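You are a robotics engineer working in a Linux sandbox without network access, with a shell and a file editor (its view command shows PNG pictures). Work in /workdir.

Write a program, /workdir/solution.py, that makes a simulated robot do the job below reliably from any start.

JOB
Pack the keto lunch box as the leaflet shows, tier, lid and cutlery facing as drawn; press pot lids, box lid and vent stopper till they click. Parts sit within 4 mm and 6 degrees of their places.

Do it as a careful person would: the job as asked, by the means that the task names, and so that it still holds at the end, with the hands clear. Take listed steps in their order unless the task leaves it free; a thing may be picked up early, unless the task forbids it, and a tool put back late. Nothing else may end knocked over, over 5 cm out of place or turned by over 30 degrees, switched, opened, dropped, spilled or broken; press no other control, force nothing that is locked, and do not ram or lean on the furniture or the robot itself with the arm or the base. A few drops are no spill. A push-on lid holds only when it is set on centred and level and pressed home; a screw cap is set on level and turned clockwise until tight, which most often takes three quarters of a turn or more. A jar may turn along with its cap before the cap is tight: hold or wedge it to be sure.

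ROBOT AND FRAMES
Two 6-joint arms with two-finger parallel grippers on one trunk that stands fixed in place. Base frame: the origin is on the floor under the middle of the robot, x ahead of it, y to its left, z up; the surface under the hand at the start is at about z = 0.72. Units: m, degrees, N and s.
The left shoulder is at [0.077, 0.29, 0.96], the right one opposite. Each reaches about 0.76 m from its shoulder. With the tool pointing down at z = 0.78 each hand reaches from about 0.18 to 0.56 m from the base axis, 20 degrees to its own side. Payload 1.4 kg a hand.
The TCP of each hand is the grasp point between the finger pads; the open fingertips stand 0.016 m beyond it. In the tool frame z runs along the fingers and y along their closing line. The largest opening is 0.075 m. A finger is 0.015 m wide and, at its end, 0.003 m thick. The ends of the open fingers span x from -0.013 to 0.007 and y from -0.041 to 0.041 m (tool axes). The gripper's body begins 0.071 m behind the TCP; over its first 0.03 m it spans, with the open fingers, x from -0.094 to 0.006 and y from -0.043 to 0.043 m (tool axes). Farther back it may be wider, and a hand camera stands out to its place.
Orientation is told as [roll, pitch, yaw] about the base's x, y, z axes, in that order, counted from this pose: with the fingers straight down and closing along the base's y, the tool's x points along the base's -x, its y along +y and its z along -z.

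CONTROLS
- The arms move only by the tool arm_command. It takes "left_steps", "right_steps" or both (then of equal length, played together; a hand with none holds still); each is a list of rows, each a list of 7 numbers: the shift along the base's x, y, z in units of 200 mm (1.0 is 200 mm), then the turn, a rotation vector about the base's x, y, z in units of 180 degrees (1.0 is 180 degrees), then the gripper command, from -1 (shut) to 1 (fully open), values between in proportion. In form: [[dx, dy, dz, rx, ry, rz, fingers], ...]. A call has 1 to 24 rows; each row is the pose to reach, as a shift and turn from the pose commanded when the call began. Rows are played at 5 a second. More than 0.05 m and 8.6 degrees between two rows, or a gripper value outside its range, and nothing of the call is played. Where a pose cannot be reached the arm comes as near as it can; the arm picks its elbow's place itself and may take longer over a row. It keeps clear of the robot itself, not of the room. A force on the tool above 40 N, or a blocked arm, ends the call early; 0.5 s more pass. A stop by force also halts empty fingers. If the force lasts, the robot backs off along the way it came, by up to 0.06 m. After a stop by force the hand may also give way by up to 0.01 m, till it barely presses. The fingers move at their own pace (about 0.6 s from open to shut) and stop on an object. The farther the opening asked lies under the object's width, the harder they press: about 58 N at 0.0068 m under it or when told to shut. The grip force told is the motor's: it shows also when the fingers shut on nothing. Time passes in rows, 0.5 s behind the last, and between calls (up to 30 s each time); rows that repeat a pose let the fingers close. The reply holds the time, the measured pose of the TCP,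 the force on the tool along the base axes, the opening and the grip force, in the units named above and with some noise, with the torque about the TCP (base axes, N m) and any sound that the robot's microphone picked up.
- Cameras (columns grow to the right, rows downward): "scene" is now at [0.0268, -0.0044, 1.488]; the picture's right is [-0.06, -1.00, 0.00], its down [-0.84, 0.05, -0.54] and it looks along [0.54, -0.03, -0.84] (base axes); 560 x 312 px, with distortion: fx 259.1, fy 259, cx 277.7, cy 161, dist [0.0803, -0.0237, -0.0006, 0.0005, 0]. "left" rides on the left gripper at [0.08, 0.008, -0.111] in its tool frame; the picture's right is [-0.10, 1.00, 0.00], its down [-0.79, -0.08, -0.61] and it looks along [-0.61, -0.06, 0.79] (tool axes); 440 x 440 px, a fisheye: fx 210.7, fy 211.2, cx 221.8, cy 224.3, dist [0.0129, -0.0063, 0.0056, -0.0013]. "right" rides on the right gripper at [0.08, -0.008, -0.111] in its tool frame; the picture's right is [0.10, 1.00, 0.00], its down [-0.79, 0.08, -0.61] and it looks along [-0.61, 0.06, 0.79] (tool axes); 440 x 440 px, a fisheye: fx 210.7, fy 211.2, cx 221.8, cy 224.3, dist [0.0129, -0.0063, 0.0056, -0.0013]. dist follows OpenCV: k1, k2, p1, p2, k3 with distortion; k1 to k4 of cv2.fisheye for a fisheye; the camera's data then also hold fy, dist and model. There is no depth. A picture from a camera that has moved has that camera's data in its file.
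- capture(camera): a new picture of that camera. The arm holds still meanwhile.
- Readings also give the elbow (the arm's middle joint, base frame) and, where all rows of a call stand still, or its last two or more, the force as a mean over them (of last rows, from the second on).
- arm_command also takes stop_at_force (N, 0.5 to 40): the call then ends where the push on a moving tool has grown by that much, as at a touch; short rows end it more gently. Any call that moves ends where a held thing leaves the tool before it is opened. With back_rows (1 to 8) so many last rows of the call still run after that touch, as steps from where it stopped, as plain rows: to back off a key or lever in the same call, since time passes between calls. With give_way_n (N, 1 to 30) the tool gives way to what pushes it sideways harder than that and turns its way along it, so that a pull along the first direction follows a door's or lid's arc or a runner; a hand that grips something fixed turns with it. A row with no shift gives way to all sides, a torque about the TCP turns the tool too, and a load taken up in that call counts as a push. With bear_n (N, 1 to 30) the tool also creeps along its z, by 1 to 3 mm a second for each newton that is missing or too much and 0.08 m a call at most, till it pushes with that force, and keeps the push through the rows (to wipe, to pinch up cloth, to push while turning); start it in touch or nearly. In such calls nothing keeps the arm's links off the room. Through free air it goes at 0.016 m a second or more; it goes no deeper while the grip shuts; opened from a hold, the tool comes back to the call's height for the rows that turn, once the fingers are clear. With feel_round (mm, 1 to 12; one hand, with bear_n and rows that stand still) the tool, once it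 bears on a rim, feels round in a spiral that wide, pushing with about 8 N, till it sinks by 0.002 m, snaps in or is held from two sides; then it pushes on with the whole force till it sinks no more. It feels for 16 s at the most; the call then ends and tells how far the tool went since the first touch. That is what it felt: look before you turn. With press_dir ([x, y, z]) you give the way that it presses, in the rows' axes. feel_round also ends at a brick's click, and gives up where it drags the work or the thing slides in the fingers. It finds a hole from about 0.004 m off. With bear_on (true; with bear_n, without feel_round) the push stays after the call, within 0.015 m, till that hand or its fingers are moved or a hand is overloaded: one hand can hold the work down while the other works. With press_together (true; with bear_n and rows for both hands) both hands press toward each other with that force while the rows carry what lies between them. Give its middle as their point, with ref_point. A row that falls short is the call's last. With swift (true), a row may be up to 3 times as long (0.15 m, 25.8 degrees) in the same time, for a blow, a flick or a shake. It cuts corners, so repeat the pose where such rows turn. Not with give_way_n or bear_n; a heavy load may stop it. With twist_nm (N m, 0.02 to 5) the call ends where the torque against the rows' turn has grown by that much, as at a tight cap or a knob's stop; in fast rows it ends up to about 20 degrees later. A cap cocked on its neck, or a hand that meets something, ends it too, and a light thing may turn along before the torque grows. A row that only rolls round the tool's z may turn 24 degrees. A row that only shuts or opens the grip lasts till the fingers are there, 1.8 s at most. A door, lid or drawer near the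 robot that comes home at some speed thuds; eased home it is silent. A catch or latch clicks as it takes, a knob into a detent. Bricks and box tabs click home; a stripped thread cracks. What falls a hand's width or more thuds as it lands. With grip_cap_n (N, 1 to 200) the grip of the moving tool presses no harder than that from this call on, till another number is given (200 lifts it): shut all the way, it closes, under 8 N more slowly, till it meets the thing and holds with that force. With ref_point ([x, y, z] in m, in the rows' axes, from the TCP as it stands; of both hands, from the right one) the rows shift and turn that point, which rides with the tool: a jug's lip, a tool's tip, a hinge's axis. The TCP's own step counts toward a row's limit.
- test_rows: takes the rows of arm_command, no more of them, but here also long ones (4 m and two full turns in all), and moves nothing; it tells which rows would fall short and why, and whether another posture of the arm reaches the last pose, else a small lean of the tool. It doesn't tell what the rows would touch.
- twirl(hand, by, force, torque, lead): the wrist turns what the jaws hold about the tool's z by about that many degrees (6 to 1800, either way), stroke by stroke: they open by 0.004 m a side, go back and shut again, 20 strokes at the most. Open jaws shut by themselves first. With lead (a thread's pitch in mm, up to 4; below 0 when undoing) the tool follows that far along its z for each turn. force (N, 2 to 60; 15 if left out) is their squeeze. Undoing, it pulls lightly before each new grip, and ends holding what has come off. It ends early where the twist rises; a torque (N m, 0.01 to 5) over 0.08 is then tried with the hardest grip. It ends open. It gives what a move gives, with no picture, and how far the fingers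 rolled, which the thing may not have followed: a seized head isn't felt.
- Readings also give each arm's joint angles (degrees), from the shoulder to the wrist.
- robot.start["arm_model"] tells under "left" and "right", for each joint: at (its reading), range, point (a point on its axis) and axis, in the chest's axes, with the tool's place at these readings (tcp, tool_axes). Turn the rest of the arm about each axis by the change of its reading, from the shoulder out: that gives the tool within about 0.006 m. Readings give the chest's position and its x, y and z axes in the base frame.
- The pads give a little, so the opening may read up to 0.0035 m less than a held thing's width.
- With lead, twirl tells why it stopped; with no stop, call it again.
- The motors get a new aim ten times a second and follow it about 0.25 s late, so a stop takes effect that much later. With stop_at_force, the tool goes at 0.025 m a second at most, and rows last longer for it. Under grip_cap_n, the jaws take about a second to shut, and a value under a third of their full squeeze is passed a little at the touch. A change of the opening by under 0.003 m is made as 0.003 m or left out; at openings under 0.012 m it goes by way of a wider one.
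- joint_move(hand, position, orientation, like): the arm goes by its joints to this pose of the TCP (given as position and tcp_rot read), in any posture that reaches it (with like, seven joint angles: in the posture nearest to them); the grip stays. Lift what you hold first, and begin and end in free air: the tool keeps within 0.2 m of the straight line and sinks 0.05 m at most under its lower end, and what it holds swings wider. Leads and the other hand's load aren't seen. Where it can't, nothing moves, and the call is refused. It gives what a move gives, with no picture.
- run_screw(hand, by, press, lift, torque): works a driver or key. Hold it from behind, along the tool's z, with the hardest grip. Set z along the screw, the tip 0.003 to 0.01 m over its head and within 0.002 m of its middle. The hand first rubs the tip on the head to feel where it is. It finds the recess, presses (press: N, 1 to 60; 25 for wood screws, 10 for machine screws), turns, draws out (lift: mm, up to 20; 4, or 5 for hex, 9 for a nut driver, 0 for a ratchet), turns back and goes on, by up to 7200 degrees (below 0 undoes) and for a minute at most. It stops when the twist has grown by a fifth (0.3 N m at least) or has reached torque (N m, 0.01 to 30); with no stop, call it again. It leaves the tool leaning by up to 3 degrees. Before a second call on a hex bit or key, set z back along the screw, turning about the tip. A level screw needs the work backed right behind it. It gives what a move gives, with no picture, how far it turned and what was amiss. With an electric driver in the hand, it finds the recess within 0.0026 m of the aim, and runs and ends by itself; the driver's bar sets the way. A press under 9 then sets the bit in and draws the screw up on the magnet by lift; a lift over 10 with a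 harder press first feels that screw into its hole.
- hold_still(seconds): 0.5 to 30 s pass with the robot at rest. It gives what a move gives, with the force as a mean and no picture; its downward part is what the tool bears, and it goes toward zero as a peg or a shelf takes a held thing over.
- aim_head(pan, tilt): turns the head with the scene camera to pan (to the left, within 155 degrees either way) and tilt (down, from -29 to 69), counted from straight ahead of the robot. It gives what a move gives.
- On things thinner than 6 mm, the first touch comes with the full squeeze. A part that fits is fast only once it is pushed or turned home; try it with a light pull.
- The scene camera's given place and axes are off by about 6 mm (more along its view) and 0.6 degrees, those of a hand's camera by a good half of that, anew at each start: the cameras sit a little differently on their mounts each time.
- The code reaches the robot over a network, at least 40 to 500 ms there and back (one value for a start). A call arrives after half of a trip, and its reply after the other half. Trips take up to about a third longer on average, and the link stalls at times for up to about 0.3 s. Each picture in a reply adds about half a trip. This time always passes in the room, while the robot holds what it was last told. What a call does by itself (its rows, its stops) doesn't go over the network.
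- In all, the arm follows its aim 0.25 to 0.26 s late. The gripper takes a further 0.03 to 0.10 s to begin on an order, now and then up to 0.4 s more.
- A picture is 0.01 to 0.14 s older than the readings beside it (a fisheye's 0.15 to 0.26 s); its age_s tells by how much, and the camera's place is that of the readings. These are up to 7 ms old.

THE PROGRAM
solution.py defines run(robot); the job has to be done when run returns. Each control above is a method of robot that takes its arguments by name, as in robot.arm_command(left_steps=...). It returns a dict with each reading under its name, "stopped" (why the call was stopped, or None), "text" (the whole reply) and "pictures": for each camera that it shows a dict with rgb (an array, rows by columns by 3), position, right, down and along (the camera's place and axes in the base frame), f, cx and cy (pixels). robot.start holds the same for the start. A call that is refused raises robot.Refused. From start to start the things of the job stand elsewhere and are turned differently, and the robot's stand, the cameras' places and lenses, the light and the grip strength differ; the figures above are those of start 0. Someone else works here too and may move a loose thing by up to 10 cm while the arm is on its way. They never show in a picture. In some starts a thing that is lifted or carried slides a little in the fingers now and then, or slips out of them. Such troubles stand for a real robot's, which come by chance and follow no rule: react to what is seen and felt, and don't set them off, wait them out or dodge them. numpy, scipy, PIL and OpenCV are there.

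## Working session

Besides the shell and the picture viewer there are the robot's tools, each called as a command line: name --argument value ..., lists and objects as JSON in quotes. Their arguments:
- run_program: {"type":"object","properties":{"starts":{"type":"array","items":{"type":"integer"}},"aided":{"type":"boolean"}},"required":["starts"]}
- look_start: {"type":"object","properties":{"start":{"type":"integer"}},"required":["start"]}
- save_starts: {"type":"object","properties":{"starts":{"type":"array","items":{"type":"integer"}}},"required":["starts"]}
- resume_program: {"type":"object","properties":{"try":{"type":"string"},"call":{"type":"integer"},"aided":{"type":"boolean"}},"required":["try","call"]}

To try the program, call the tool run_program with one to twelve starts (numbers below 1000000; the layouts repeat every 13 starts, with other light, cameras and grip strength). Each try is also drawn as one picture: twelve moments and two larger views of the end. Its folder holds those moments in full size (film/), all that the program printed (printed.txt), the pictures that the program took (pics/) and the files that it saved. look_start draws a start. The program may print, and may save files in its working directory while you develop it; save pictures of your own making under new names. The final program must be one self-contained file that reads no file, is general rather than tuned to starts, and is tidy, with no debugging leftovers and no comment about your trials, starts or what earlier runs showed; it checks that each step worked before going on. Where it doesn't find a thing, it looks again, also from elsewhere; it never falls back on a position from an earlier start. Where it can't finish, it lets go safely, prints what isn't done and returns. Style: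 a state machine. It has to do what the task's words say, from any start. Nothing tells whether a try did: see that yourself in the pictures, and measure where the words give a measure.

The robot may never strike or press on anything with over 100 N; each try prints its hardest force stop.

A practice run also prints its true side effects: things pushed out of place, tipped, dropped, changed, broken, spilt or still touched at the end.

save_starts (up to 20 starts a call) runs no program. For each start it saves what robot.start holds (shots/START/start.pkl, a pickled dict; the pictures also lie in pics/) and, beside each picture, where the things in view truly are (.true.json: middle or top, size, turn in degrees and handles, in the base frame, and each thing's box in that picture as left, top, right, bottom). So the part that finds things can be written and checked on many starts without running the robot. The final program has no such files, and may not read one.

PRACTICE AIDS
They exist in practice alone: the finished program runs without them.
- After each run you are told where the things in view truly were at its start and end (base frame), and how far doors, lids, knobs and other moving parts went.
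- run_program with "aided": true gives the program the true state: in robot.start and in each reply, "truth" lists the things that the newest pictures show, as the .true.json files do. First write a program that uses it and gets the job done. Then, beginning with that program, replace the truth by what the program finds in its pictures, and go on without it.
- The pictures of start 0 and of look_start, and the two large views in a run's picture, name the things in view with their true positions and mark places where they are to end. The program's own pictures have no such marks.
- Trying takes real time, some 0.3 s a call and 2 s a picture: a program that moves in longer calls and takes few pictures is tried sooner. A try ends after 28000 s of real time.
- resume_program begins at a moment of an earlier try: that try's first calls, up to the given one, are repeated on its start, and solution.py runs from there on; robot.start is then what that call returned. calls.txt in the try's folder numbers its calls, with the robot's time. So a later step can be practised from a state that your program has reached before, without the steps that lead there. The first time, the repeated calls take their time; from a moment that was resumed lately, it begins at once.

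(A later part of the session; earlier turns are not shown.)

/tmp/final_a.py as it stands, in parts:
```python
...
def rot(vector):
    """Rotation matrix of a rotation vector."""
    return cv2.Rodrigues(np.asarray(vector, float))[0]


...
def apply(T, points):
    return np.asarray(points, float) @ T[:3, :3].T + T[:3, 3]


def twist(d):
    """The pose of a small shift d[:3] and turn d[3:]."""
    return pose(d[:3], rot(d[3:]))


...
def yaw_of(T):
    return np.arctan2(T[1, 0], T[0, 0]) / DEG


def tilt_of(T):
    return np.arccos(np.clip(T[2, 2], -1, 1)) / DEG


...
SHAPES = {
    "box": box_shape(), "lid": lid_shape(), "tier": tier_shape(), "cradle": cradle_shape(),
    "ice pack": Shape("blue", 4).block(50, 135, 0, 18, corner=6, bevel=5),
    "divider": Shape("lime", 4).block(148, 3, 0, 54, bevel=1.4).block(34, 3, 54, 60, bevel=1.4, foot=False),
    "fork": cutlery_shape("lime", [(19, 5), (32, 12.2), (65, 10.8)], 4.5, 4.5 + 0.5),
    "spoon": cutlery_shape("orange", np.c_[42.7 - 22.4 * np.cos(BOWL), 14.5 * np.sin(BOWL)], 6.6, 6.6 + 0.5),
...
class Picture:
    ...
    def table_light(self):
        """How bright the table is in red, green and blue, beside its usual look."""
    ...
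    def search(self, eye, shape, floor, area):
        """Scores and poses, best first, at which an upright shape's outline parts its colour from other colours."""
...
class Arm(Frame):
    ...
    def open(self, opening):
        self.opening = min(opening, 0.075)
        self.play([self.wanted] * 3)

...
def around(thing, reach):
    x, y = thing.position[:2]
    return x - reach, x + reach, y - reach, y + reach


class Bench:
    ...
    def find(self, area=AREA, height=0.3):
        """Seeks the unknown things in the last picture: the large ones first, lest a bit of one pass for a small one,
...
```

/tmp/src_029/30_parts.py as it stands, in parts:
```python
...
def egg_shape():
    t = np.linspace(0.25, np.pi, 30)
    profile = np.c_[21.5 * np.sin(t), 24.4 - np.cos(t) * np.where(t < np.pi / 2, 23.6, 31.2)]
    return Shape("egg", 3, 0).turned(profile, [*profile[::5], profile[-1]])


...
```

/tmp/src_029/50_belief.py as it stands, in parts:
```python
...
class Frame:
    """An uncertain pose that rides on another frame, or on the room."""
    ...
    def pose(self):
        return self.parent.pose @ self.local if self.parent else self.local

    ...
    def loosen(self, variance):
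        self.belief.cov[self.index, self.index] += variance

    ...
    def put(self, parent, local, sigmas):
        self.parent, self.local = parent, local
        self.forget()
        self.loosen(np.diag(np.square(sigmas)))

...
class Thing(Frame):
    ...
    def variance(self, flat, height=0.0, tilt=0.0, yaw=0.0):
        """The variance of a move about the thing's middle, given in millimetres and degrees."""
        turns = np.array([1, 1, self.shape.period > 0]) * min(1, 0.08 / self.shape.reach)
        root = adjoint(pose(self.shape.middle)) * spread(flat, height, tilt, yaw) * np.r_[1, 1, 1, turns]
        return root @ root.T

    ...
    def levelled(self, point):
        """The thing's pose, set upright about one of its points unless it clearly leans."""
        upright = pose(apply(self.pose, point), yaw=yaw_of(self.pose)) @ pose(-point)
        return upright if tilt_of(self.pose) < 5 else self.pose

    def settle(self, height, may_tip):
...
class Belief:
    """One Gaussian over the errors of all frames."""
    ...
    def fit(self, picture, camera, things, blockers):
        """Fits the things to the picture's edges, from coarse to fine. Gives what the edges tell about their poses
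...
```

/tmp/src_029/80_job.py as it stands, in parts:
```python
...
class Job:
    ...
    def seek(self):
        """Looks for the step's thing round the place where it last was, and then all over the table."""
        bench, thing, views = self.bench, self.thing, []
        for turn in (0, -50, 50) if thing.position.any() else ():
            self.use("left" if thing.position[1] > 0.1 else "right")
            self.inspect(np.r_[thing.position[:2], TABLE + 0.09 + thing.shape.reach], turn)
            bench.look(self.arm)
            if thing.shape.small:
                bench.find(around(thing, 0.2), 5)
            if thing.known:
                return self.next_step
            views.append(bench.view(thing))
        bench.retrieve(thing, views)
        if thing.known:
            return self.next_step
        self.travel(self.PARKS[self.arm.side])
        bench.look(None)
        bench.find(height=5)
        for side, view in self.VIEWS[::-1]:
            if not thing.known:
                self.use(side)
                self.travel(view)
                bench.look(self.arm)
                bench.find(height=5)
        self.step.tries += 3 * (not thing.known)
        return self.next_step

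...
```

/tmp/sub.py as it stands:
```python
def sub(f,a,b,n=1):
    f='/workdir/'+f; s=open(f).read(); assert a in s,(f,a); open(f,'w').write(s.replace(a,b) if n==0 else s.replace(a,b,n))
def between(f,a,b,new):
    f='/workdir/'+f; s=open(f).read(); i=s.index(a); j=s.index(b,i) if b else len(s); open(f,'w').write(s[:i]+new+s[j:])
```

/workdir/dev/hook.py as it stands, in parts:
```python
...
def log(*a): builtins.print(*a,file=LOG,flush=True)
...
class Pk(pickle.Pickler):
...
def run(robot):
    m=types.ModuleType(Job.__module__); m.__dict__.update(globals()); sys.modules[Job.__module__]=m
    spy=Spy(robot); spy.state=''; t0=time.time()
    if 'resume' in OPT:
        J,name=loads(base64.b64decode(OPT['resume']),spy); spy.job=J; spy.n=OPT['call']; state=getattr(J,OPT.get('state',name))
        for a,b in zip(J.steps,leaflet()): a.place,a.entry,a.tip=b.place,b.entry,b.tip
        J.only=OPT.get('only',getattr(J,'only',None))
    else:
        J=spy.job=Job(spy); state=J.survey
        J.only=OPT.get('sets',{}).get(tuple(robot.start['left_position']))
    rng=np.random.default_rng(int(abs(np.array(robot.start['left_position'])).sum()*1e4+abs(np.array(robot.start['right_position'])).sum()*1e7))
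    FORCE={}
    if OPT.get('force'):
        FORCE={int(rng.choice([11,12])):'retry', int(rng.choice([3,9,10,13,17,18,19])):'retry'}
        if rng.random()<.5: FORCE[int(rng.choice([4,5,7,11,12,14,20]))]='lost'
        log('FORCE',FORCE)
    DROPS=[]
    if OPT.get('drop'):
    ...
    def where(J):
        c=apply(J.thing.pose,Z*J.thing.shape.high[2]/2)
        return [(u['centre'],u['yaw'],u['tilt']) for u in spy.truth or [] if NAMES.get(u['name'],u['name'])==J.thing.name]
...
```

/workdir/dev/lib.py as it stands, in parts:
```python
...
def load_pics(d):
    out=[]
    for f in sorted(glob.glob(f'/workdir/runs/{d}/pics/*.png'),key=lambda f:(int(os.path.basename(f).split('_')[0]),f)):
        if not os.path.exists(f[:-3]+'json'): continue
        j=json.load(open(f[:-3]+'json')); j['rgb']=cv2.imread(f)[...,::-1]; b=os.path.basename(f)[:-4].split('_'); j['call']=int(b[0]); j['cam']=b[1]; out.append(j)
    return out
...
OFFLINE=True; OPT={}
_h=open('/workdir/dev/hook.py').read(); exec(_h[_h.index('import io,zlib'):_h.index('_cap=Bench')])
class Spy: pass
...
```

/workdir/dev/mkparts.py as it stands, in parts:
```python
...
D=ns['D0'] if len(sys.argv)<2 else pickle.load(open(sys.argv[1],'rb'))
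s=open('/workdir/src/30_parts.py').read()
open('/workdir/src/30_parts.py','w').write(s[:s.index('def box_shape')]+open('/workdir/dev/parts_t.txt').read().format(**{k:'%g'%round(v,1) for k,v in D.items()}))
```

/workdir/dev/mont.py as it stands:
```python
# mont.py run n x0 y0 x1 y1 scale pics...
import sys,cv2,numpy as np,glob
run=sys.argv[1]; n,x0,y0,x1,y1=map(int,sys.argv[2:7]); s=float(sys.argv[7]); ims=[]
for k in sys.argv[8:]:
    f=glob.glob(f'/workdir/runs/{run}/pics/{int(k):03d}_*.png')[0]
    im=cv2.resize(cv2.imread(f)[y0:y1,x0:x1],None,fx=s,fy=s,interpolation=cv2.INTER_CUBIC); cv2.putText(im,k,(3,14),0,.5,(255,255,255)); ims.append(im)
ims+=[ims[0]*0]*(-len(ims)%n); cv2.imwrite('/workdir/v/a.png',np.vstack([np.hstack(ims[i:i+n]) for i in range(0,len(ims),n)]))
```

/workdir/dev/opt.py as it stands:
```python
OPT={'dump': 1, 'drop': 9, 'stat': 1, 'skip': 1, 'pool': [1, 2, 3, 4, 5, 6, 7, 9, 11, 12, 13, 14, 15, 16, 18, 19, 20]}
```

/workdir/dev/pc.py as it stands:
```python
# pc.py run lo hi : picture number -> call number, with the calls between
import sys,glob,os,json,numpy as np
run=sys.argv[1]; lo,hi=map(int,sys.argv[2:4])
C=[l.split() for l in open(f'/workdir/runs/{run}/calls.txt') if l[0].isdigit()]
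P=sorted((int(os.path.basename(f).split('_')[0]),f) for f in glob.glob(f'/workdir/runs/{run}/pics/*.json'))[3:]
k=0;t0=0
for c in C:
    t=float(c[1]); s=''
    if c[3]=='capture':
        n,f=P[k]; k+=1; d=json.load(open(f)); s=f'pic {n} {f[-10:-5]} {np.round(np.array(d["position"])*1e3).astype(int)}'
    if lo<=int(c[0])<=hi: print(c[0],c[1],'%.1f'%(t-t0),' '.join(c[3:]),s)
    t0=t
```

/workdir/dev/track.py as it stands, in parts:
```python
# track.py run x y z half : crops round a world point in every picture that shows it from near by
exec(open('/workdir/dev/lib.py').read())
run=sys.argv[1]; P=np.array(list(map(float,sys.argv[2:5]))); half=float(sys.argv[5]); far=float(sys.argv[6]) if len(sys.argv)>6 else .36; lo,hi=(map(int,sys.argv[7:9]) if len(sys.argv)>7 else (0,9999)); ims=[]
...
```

View /workdir/v/a.png

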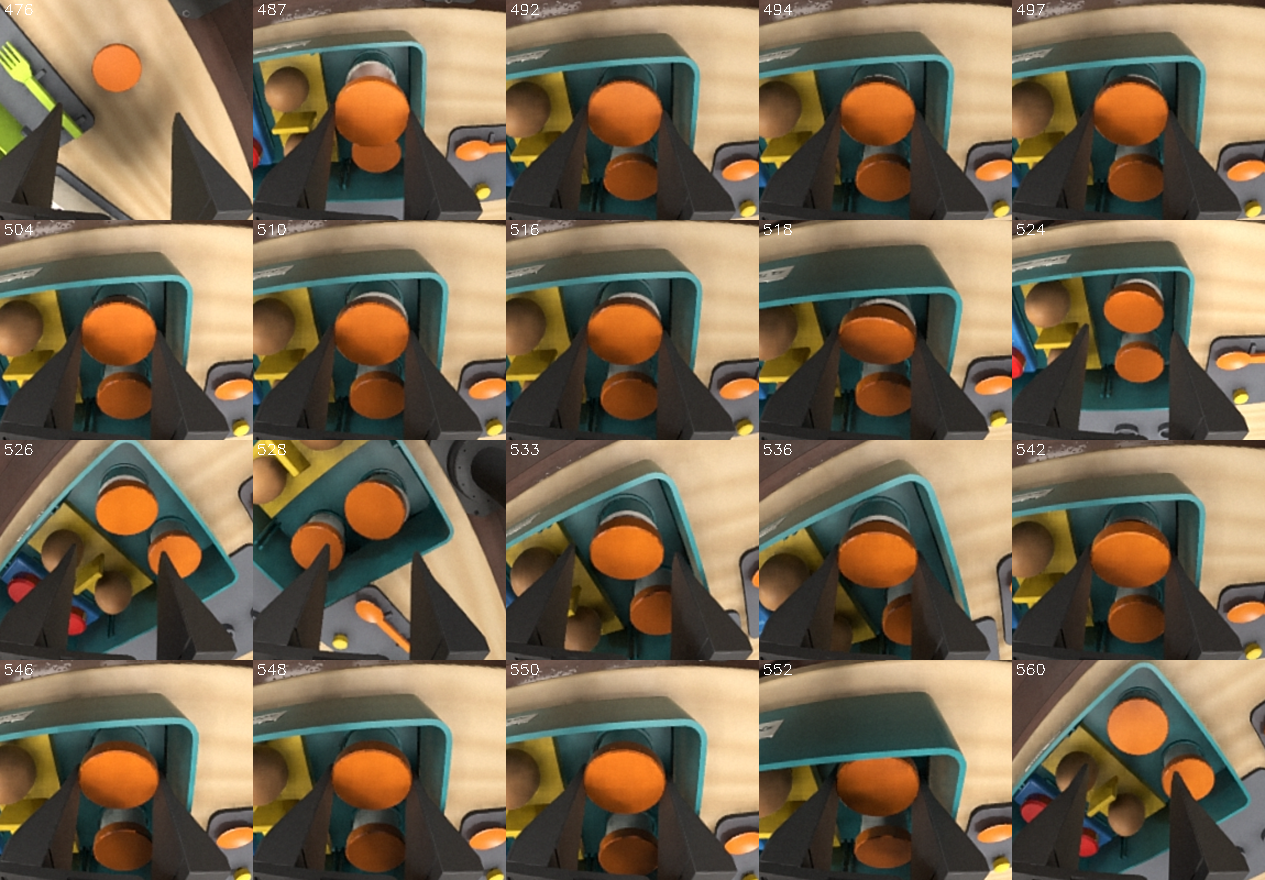

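```bash
cd /workdir && python3 dev/pc.py 029_start83 60 210 | awk '{printf "%s%s ", ($4=="capture"? "":$3),($4=="capture"? "["$1"/"$6" "$8 $9" "$10" "$11"]":"")}' | tr -s ' '; echo; python3 - <<'P'
import glob,re,numpy as np
rows=[]
for f in sorted(glob.glob('/workdir/runs/02[3456]_start*/log.txt')):
    L=open(f).read().split('\n')
    for i,l in enumerate(L):
        if re.match(r'pick 1[12] ',l):
            t=[]
            for m in L[i+1:i+30]:
                if m.startswith(('align','lower','next_step')): break
                t+=re.findall(r'tilt ([\d.]+)/(\d+)',m)
            if len(t)>=3: rows.append((f[14:25],l[5:7],[(float(a),int(b)) for a,b in t[:3]]))
a=np.array([r[2] for r in rows]); print(len(a))
for s in('11','12'):
    k=np.array([r[1]==s for r in rows]); print(s,'true before',np.bincount(a[k,0,1].astype(int)),'gripped',np.bincount(a[k,1,1].astype(int)),'lifted',np.bincount(a[k,2,1].astype(int)))
print([r for r in rows if r[2][0][0]>=4.5 or r[2][0][1]>=6])
P
```

```text
1.4 [61/82 [315 -279 968]] 2.3 [63/84 [316 -297 978]] 6.3 5.6 5.6 5.6 [68/91 [317 -298 895]] 6.1 5.6 [71/94 [318 -298 896]] 6.2 [73/97 [318 -298 888]] 1.6 1.6 5.6 1.4 [78/103 [313 -298 948]] 3.3 [80/105 [290 -315 946]] 6.4 [82/107 [280 -417 938]] 7.4 1.6 [85/111 [316 -282 938]] 6.1 5.6 [88/114 [318 -284 901]] 6.0 2.0 [91/118 [318 -284 873]] 6.0 5.6 5.6 5.5 [96/124 [318 -281 881]] 6.2 5.6 5.6 [100/129 [319 -282 873]] 1.6 1.6 5.6 1.4 [105/134 [314 -281 935]] [106/135 [314 -281 935]] 3.5 [108/138 [291 -313 944]] 5.6 [110/140 [459 -352 938]] 6.0 [112/142 [462 -352 866]] [113/143 [462 -352 866]] 5.4 [115/145 [469 -355 936]] 5.4 [117/148 [466 -276 932]] 6.1 [119/150 [466 -275 868]] 5.9 5.7 2.0 [123/155 [466 -274 851]] 5.9 1.6 [126/158 [465 -274 932]] 5.6 [128/160 [236 -440 938]] 6.1 5.6 5.6 [132/165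 [234 -441 856]] 6.0 [134/167 [235 -442 848]] 1.5 2.0 5.6 1.6 [139/173 [224 -439 930]] 5.9 [141/175 [304 -385 945]] 13.0 [143/177 [430 -390 895]] 6.1 5.6 [146/181 [432 -388 849]] 6.0 1.9 2.0 [150/185 [434 -388 829]] 5.9 1.5 [153/188 [429 -386 915]] 4.4 [155/191 [243 -321 919]] 6.2 5.6 5.5 [159/195 [243 -320 836]] 6.4 [161/197 [242 -320 825]] 1.8 2.0 5.6 1.4 [166/203 [234 -319 889]] 5.9 [168/205 [309 -244 944]] 12.5 [170/208 [586 -419 959]] 6.2 5.6 [173/211 [589 -420 914]] [174/212 [589 -420 914]] 5.9 2.0 2.0 [178/216 [588 -422 891]] [179/217 [588 -422 891]] 5.9 1.6 [182/221 [580 -416 966]] [183/222 [580 -416 966]] 5.0 [185/224 [259 -240 976]] 6.2 5.6 [188/227 [256 -241 896]] 6.3 [190/229 [256 -242 886]] 1.6 1.6 5.6 1.4 [195/235 [247 -240 955]] 2.9 [197/237 [240 -243 944]] 12.0 [199/239 [443 -311 913]] 5.9 [201/241 [444 -313 882]] 6.0 5.6 5.6 2.3 2.0 [207/248 [446 -314 846]] 5.8 1.6 [210/251 [444 -314 925]] 
68
11 true before [ 0  0  2 31] gripped [ 6 27] lifted [ 4 20  9]
12 true before [ 7  0  7 13  0  1  4  0  1  0  0  0  0  0  0  0  0  0  0  0  0  0  0  0
  0  0  0  0  0  0  0  0  2] gripped [13 18  0  0  0  0  1  0  1  0  0  0  0  0  0  0  0  0  0  0  0  0  0  0
  0  0  0  0  0  0  0  0  1  1] lifted [ 1 23  7  0  1  0  0  1  0  0  0  0  0  0  0  0  0  0  0  0  0  0  0  0
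  0  0  0  0  0  0  0  1  0  0  1]
[('023_start36', '12', [(20.5, 32), (20.7, 33), (19.7, 31)]), ('023_start36', '12', [(32.7, 32), (32.5, 32), (34.4, 34)]), ('024_start46', '12', [(6.3, 6), (0.8, 1), (0.7, 0)]), ('026_start50', '12', [(4.0, 6), (0.6, 0), (1.9, 2)]), ('026_start56', '12', [(6.1, 0), (5.4, 6), (3.9, 4)]), ('026_start56', '12', [(7.7, 8), (8.1, 8), (6.7, 7)]), ('026_start57', '12', [(1.1, 6), (0.5, 0), (1.3, 1)]), ('026_start60', '12', [(4.9, 6), (0.5, 0), (2.3, 2)])]
```

```bash
cd /workdir && python3 dev/pc.py 029_start83 0 900 | python3 -c "
import sys
run=[];prev=''
for l in sys.stdin:
    p=l.split()
    if p[3]=='capture':
        cur=p[0]+'/'+p[5]+' '+l[l.index('['):].strip()
        d=run
        usual=len(d)<=2 or all(x>5.3 for x in d) or (len(d)==4 and d[2]>5.3 and d[0]<2.2 and d[1]<2.3) or (all(x>5.3 for x in d[:-2]) and d[-1]<2.4 and d[0]>5.3)
        if not usual: print(prev,'->',d,'->',cur)
        run=[];prev=cur
    else: run.append(float(p[2]))
"
```

```text
53/72 [ 318 -279  968] -> [6.4, 5.8, 1.3, 1.6, 1.4, 5.6, 1.4] -> 61/82 [ 315 -279  968]
319/368 [ 241 -500  895] -> [6.0, 2.0, 1.9, 2.0] -> 324/373 [ 242 -500  879]
387/440 [ 279 -298  880] -> [1.8, 0.9, 2.0, 5.6, 1.4] -> 393/446 [ 271 -299  934]
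462/518 [ 206 -283  882] -> [1.7, 1.0, 2.0, 5.6, 1.2] -> 468/524 [ 200 -283  935]
495/552 [ 201 -280  867] -> [1.8, 0.9, 1.9, 5.6, 1.4] -> 501/558 [ 195 -280  932]
768/834 [ 339 -433  963] -> [2.0, 1.0, 1.6, 5.6, 1.2] -> 774/840 [ 329 -436 1001]
798/864 [ 254 -430  975] -> [1.8, 1.0, 1.8, 5.6, 1.2] -> 804/871 [ 246 -425 1002]
```

```bash
cd /workdir && python3 dev/mont.py 029_start83 4 40 0 400 360 0.9 $(ls runs/029_start83/pics | grep png | awk -F_ '$1>=60 && $1<=135{print $1}' | head -16)
```

```text
(no output)
```

View /workdir/v/a.png

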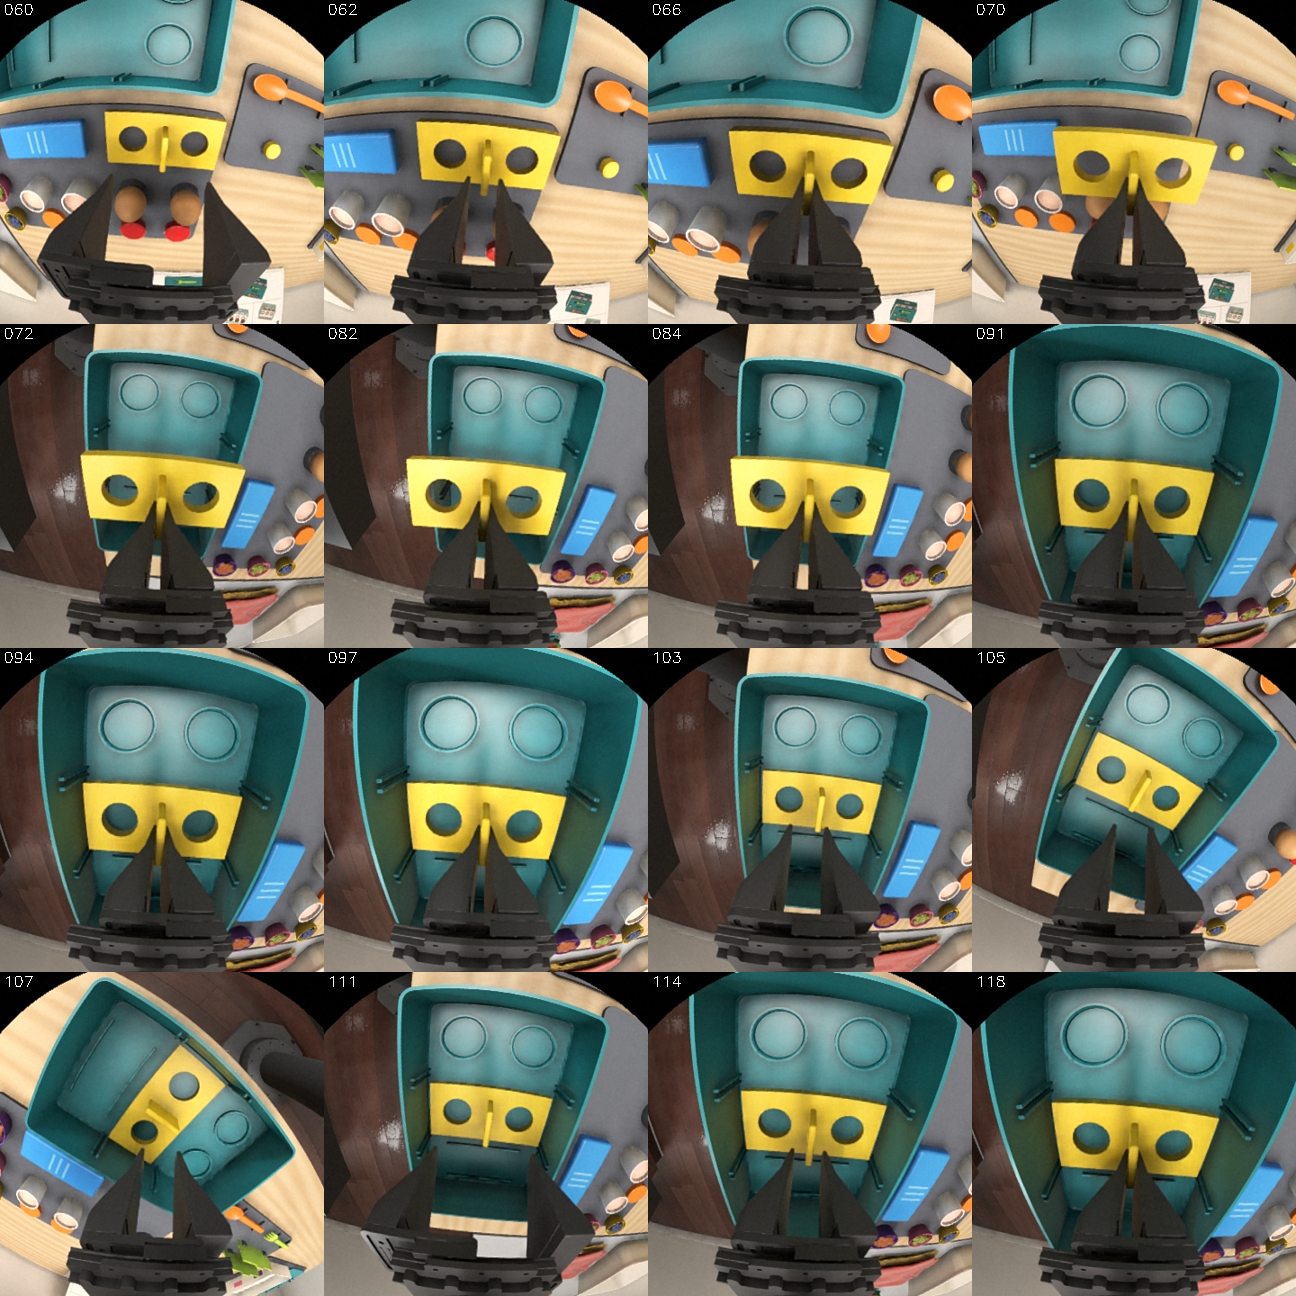

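```bash
cd /workdir && python3 - <<'P'
exec(open('/tmp/sub.py').read())
sub('src/50_belief.py','''        """The thing's pose, set upright about one of its points unless it clearly leans."""
        upright = pose(apply(self.pose, point), yaw=yaw_of(self.pose)) @ pose(-point)
        return upright if tilt_of(self.pose) < 5 else self.pose
''','''        """The thing's pose, set upright about one of its points unless it clearly leans. A divider may lean far in
        its rack and would jam there if it were lifted so: the fingers right it about a point near its foot."""
        point, limit = (point * [1, 1, 0.4], 14) if self.name == "divider" else (point, 5)
        upright = pose(apply(self.pose, point), yaw=yaw_of(self.pose)) @ pose(-point)
        return upright if tilt_of(self.pose) < limit else self.pose
''')
P
python3 - <<'P'
import glob,re,numpy as np,collections
D=collections.defaultdict(list)
for f in sorted(glob.glob('/workdir/runs/02[467]_start*/log.txt')):
    L=open(f).read().split('\n')
    for i,l in enumerate(L):
        m=re.match(r'(pick|approach) (\d+) (.*?) #',l)
        if m:
            for k in L[i+1:i+8]:
                q=re.match(r'  look #(\d+) cam.*?\| (.*?) (\d+) ([\d.]+) d',k)
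                if q: D[m[3],m[1]].append((float(q[4]),f[14:25],int(q[1]))); break
for k in sorted(D):
    if k[0] in('stopper','pot','egg','cheese','pot lid') or 'cup' in k[0]:
        a=np.array([x[0] for x in D[k]]); print(k,len(a),np.percentile(a,[0,3,10,25,50,90]).round(2))
P
cat > dev/t80.py <<'P'
exec(open('/workdir/dev/lib.py').read())
P_={p['call']:p for p in load_pics('029_start80') if p['cam']=='right' and p['call'] in(0,716,719,776,778,782,463,35)}
light=Picture(P_[0]).table_light()
for call,floor,c in (716,.728,(.46,-.12)),(719,.728,(.46,-.12)),(463,.728,(.4645,-.14)),(776,.849,(.325,-.47)),(778,.849,(.325,-.47)),(782,.849,(.325,-.47)):
    pic=Picture(P_[call],light); B=Belief(); cam=Frame(B,None,pic.camera,np.zeros(6)); t=Thing(B,'stopper',SHAPES['stopper'])
    H=pic.search(cam.pose,t.shape,floor,(c[0]-.04,c[0]+.04,c[1]-.04,c[1]+.04))
    for sc,T in H[:1]:
        out=[]
        for tip in [0*Z]+[np.pi/2*rot(k*np.pi/4*Z)[:,0] for k in range(8)]:
            U=T@pose(t.shape.middle,rot(tip))@pose(-t.shape.middle)
            for size in 1,.5,.3:
                t.put(None,U,np.zeros(6)); t.loosen(size**2*t.variance(4,6,15 if tip.any() else 1,0)); f=B.fit(pic,cam,[t],[]); U=U@twist(f.change[0])
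            out.append('%.2f/%.2f/%d'%(t.match,f.likeness,tilt_of(U)))
        print(call,'score %.2f'%sc,*out)
P
timeout 200 python3 dev/t80.py
```

```text
('almond cup', 'approach') 37 [0.1  0.13 0.71 0.78 0.82 0.85]
('almond cup', 'pick') 35 [0.1  0.15 0.56 0.63 0.71 0.82]
('blueberry cup', 'approach') 36 [0.04 0.56 0.68 0.72 0.8  0.87]
('blueberry cup', 'pick') 35 [0.09 0.31 0.38 0.42 0.47 0.61]
('cheese', 'approach') 106 [0.08 0.35 0.39 0.88 0.91 0.92]
('cheese', 'pick') 102 [0.   0.17 0.34 0.8  0.86 0.9 ]
('egg', 'approach') 68 [0.83 0.84 0.89 0.9  0.91 0.92]
('egg', 'pick') 68 [0.81 0.84 0.86 0.88 0.91 0.92]
('olive cup', 'approach') 37 [0.01 0.54 0.83 0.87 0.88 0.91]
('olive cup', 'pick') 36 [0.01 0.51 0.62 0.64 0.7  0.82]
('pot', 'approach') 76 [0.04 0.28 0.87 0.89 0.91 0.92]
('pot', 'pick') 73 [0.02 0.51 0.71 0.81 0.88 0.92]
('pot lid', 'approach') 144 [0.   0.9  0.92 0.92 0.93 0.93]
('pot lid', 'pick') 140 [0.   0.64 0.85 0.87 0.89 0.92]
('stopper', 'approach') 32 [0.86 0.91 0.92 0.93 0.93 0.93]
('stopper', 'pick') 32 [0.9  0.9  0.91 0.91 0.92 0.92]
716 score 0.83 0.72/-0.45/0 0.80/-0.48/80 0.91/-0.03/94 0.90/-0.16/76 0.66/-0.63/117 0.91/-0.02/94 0.81/-0.23/54 0.81/-0.48/68 0.76/-0.34/65
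719 score 0.56 0.68/-0.55/0 0.89/-0.03/84 0.88/-0.08/94 0.59/-0.88/74 0.55/-0.63/90 0.89/-0.04/95 0.88/-0.07/85 0.65/-0.82/90 0.67/-0.53/62
463 score 0.87 0.91/-0.01/0 0.91/-0.04/61 0.91/-0.04/119 0.90/-0.04/104 0.91/-0.00/95 0.91/-0.03/95 0.91/-0.03/64 0.91/-0.12/77 0.91/-0.04/57
776 score 0.89 0.88/-0.11/0 0.87/-0.21/113 0.87/-0.12/109 0.88/-0.10/130 0.91/-0.06/73 0.91/-0.06/74 0.87/-0.15/63 0.88/-0.10/47 0.86/-0.12/117
778 score 0.54 0.51/-0.79/0 0.64/-0.73/91 0.56/-0.81/89 0.49/-0.89/111 0.93/0.00/73 0.92/0.00/73 0.53/-0.88/90 0.65/-0.71/93 0.70/-0.68/93
782 score 0.34 0.69/-0.39/0 0.73/-0.60/111 0.66/-0.57/67 0.73/-0.50/99 0.84/-0.14/99 0.79/-0.26/55 0.76/-0.36/64 0.82/-0.34/84 0.71/-0.65/89
```

```bash
cd /workdir && python3 - <<'P'
import glob,re,numpy as np,collections
D=collections.defaultdict(list);N=0
for f in sorted(glob.glob('/workdir/runs/02[47]_start*/log.txt')):
    N+=1;C=collections.Counter()
    for l in open(f):
        m=re.match(r'(\w+) (\d+) (.*?) #',l)
        if m: C[m[1],int(m[2])]+=1
        if l.startswith('    rub'): C['rub',last]+=1
        if m: last=int(m[2])
    for (s,k),n in C.items():
        if s in('retry','lost','seek','recover','rub'): D[k,s].append(f[23:25]+('x%d'%n if n>1 else ''))
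print(N)
for k in sorted(D): print(k,' '.join(D[k]))
import collections
for f in sorted(glob.glob('/workdir/runs/02[467]_start*/log.txt')):
    out=[];cur=None
    for l in open(f):
        m=re.match(r'press (\d+) ',l)
        if m: out.append(m[1]+':')
        m=re.match(r'    press #\d+ (\d+) N',l)
        if m: out[-1]=out[-1].split(':')[0]+':'+m[1]
    print(f[16:25],' '.join(out),end=' | ')
P
```

```text
24
(0, 'lost') 45 69
(0, 'recover') 45 69
(0, 'seek') 45x3 69
(2, 'seek') 48x3
(3, 'lost') 40
(3, 'recover') 40
(3, 'seek') 40
(4, 'lost') 47
(4, 'recover') 47
(4, 'seek') 47
(7, 'seek') 48
(9, 'rub') 40 44 46 62 64 65 66 71 72 73
(10, 'rub') 47 67 69
(11, 'retry') 44x3 67
(11, 'rub') 44x4 67
(11, 'seek') 44x2
(12, 'retry') 69
(12, 'rub') 62 69
(12, 'seek') 47x4
(13, 'retry') 44x11
(13, 'rub') 44x12
(14, 'seek') 40 69
(16, 'lost') 62
(16, 'recover') 62
(16, 'rub') 40
(16, 'seek') 62x5
(17, 'rub') 48 69
4_start38 9:18 10:18 17:25 18:10 | 4_start39 9:25 10:25 17:25 18:10 | 4_start40 9:25 10:25 17:25 18:10 | 4_start41 9:18 10:18 17:25 18:18 | 4_start42 9:25 10:25 17:25 18:18 | 4_start43 9:25 10:25 17:25 18:18 | 4_start44 9:25 10:25 17:25 18:10 | 4_start45  | 4_start46 9:18 10:18 17:25 18:10 | 4_start47 9:25 10:25 17:25 18:10 | 4_start48 9:18 10:25 17:32 18:18 | 4_start49 9:18 10:25 17:25 18:10 | 6_start50 9:25 10:25 | 6_start51 9:25 10:25 17:25 18:10 | 6_start52 9:18 10:25 17:25 18:10 | 6_start53 9:25 10:18 17:25 18:10 | 6_start54 9:32 9:25 10:25 17:25 18:10 | 6_start55  | 6_start56 9:25 10:25 17:25 18:10 | 6_start57 9:18 10:25 17:25 18:10 | 6_start58 9:18 10:25 17:25 18:10 | 6_start59 9:25 10:25 17:25 18:18 | 6_start60 9:18 10:25 17:25 18:10 | 6_start61 9:25 10:25 17:32 18:18 | 7_start62 9:25 10:25 | 7_start63 9:25 10:25 17:25 18:18 | 7_start64 9:18 10:18 17:25 18:10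 | 7_start65 9:25 10:25 17:25 18:10 | 7_start66 9:18 10:25 17:25 18:10 | 7_start67 9:18 10:18 17:25 18:10 | 7_start68 9:25 10:25 17:25 18:10 | 7_start69 9:25 10:18 17:25 18:10 | 7_start70 9:25 10:25 17:25 18:10 | 7_start71 9:18 10:32 17:25 18:10 | 7_start72 9:18 10:25 17:25 18:10 | 7_start73 9:25 10:18 17:25 18:10 | 
```

```bash
cd /workdir && python3 dev/mont.py 029_start82 6 110 90 340 300 0.95 $(ls runs/029_start82/pics | grep png | awk -F_ '$1>=330 && $1<=432{print $1}' | awk 'NR>4' | head -30)
```

```text
(no output)
```

View /workdir/v/a.png

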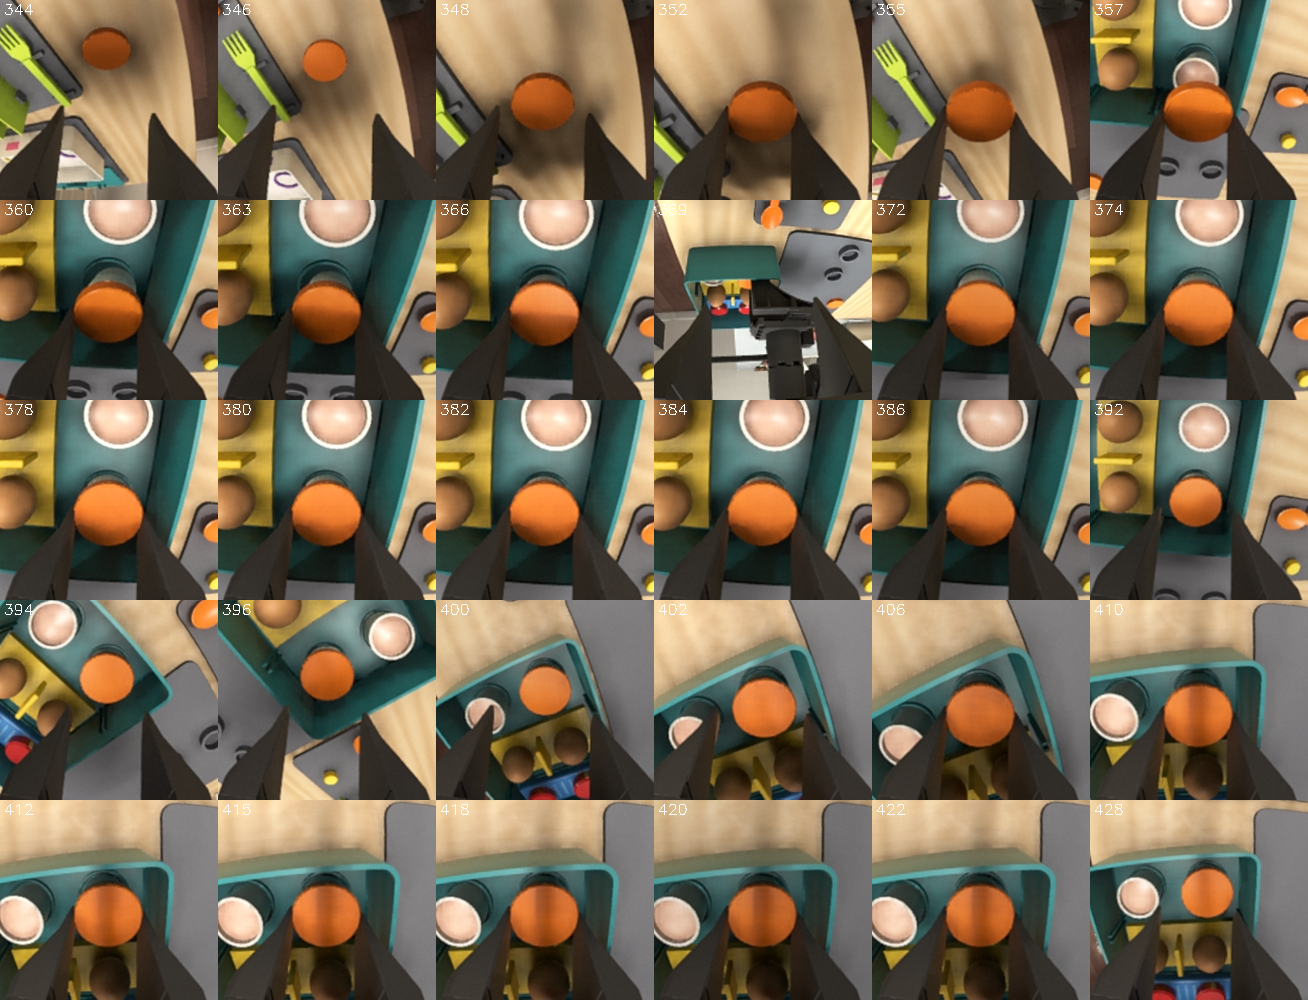

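```bash
cd /workdir && python3 - <<'P'
exec(open('/tmp/sub.py').read())
sub('src/30_parts.py','''    profile = np.c_[21.5 * np.sin(t), 24.4 - np.cos(t) * np.where(t < np.pi / 2, 23.6, 31.2)]
''','''    profile = np.c_[21.4 * np.sin(t) * (1 + 0.12 * np.cos(t)), 28.2 - 27.6 * np.cos(t)]
''')
sub('src/80_job.py','''        """Looks for the step's thing round the place where it last was, and then all over the table."""
''','''        """Looks for the step's thing round the place where it last was, and then all over the table. One view is
        enough for a small thing, but not for an egg, which looks much the same when it is tilted."""
''')
sub('src/80_job.py','''            if thing.shape.small:
                bench.find(around(thing, 0.2), 5)
''','''            if thing.shape.small and thing.name != "egg":
                bench.find(around(thing, 0.2), 5)
''')
sub('dev/hook.py','''J.only=OPT.get('sets',{}).get(tuple(robot.start['left_position']))''','''J.only=OPT.get('sets',{}).get(tuple(robot.start['left_position']),OPT.get('only'))''')
P
python3 dev/mk.py dump=1 skip=1 drop=2 'pool=[5,6]' 'only=[0,1,5,6,11,12]'
```

```text
(no output)
```

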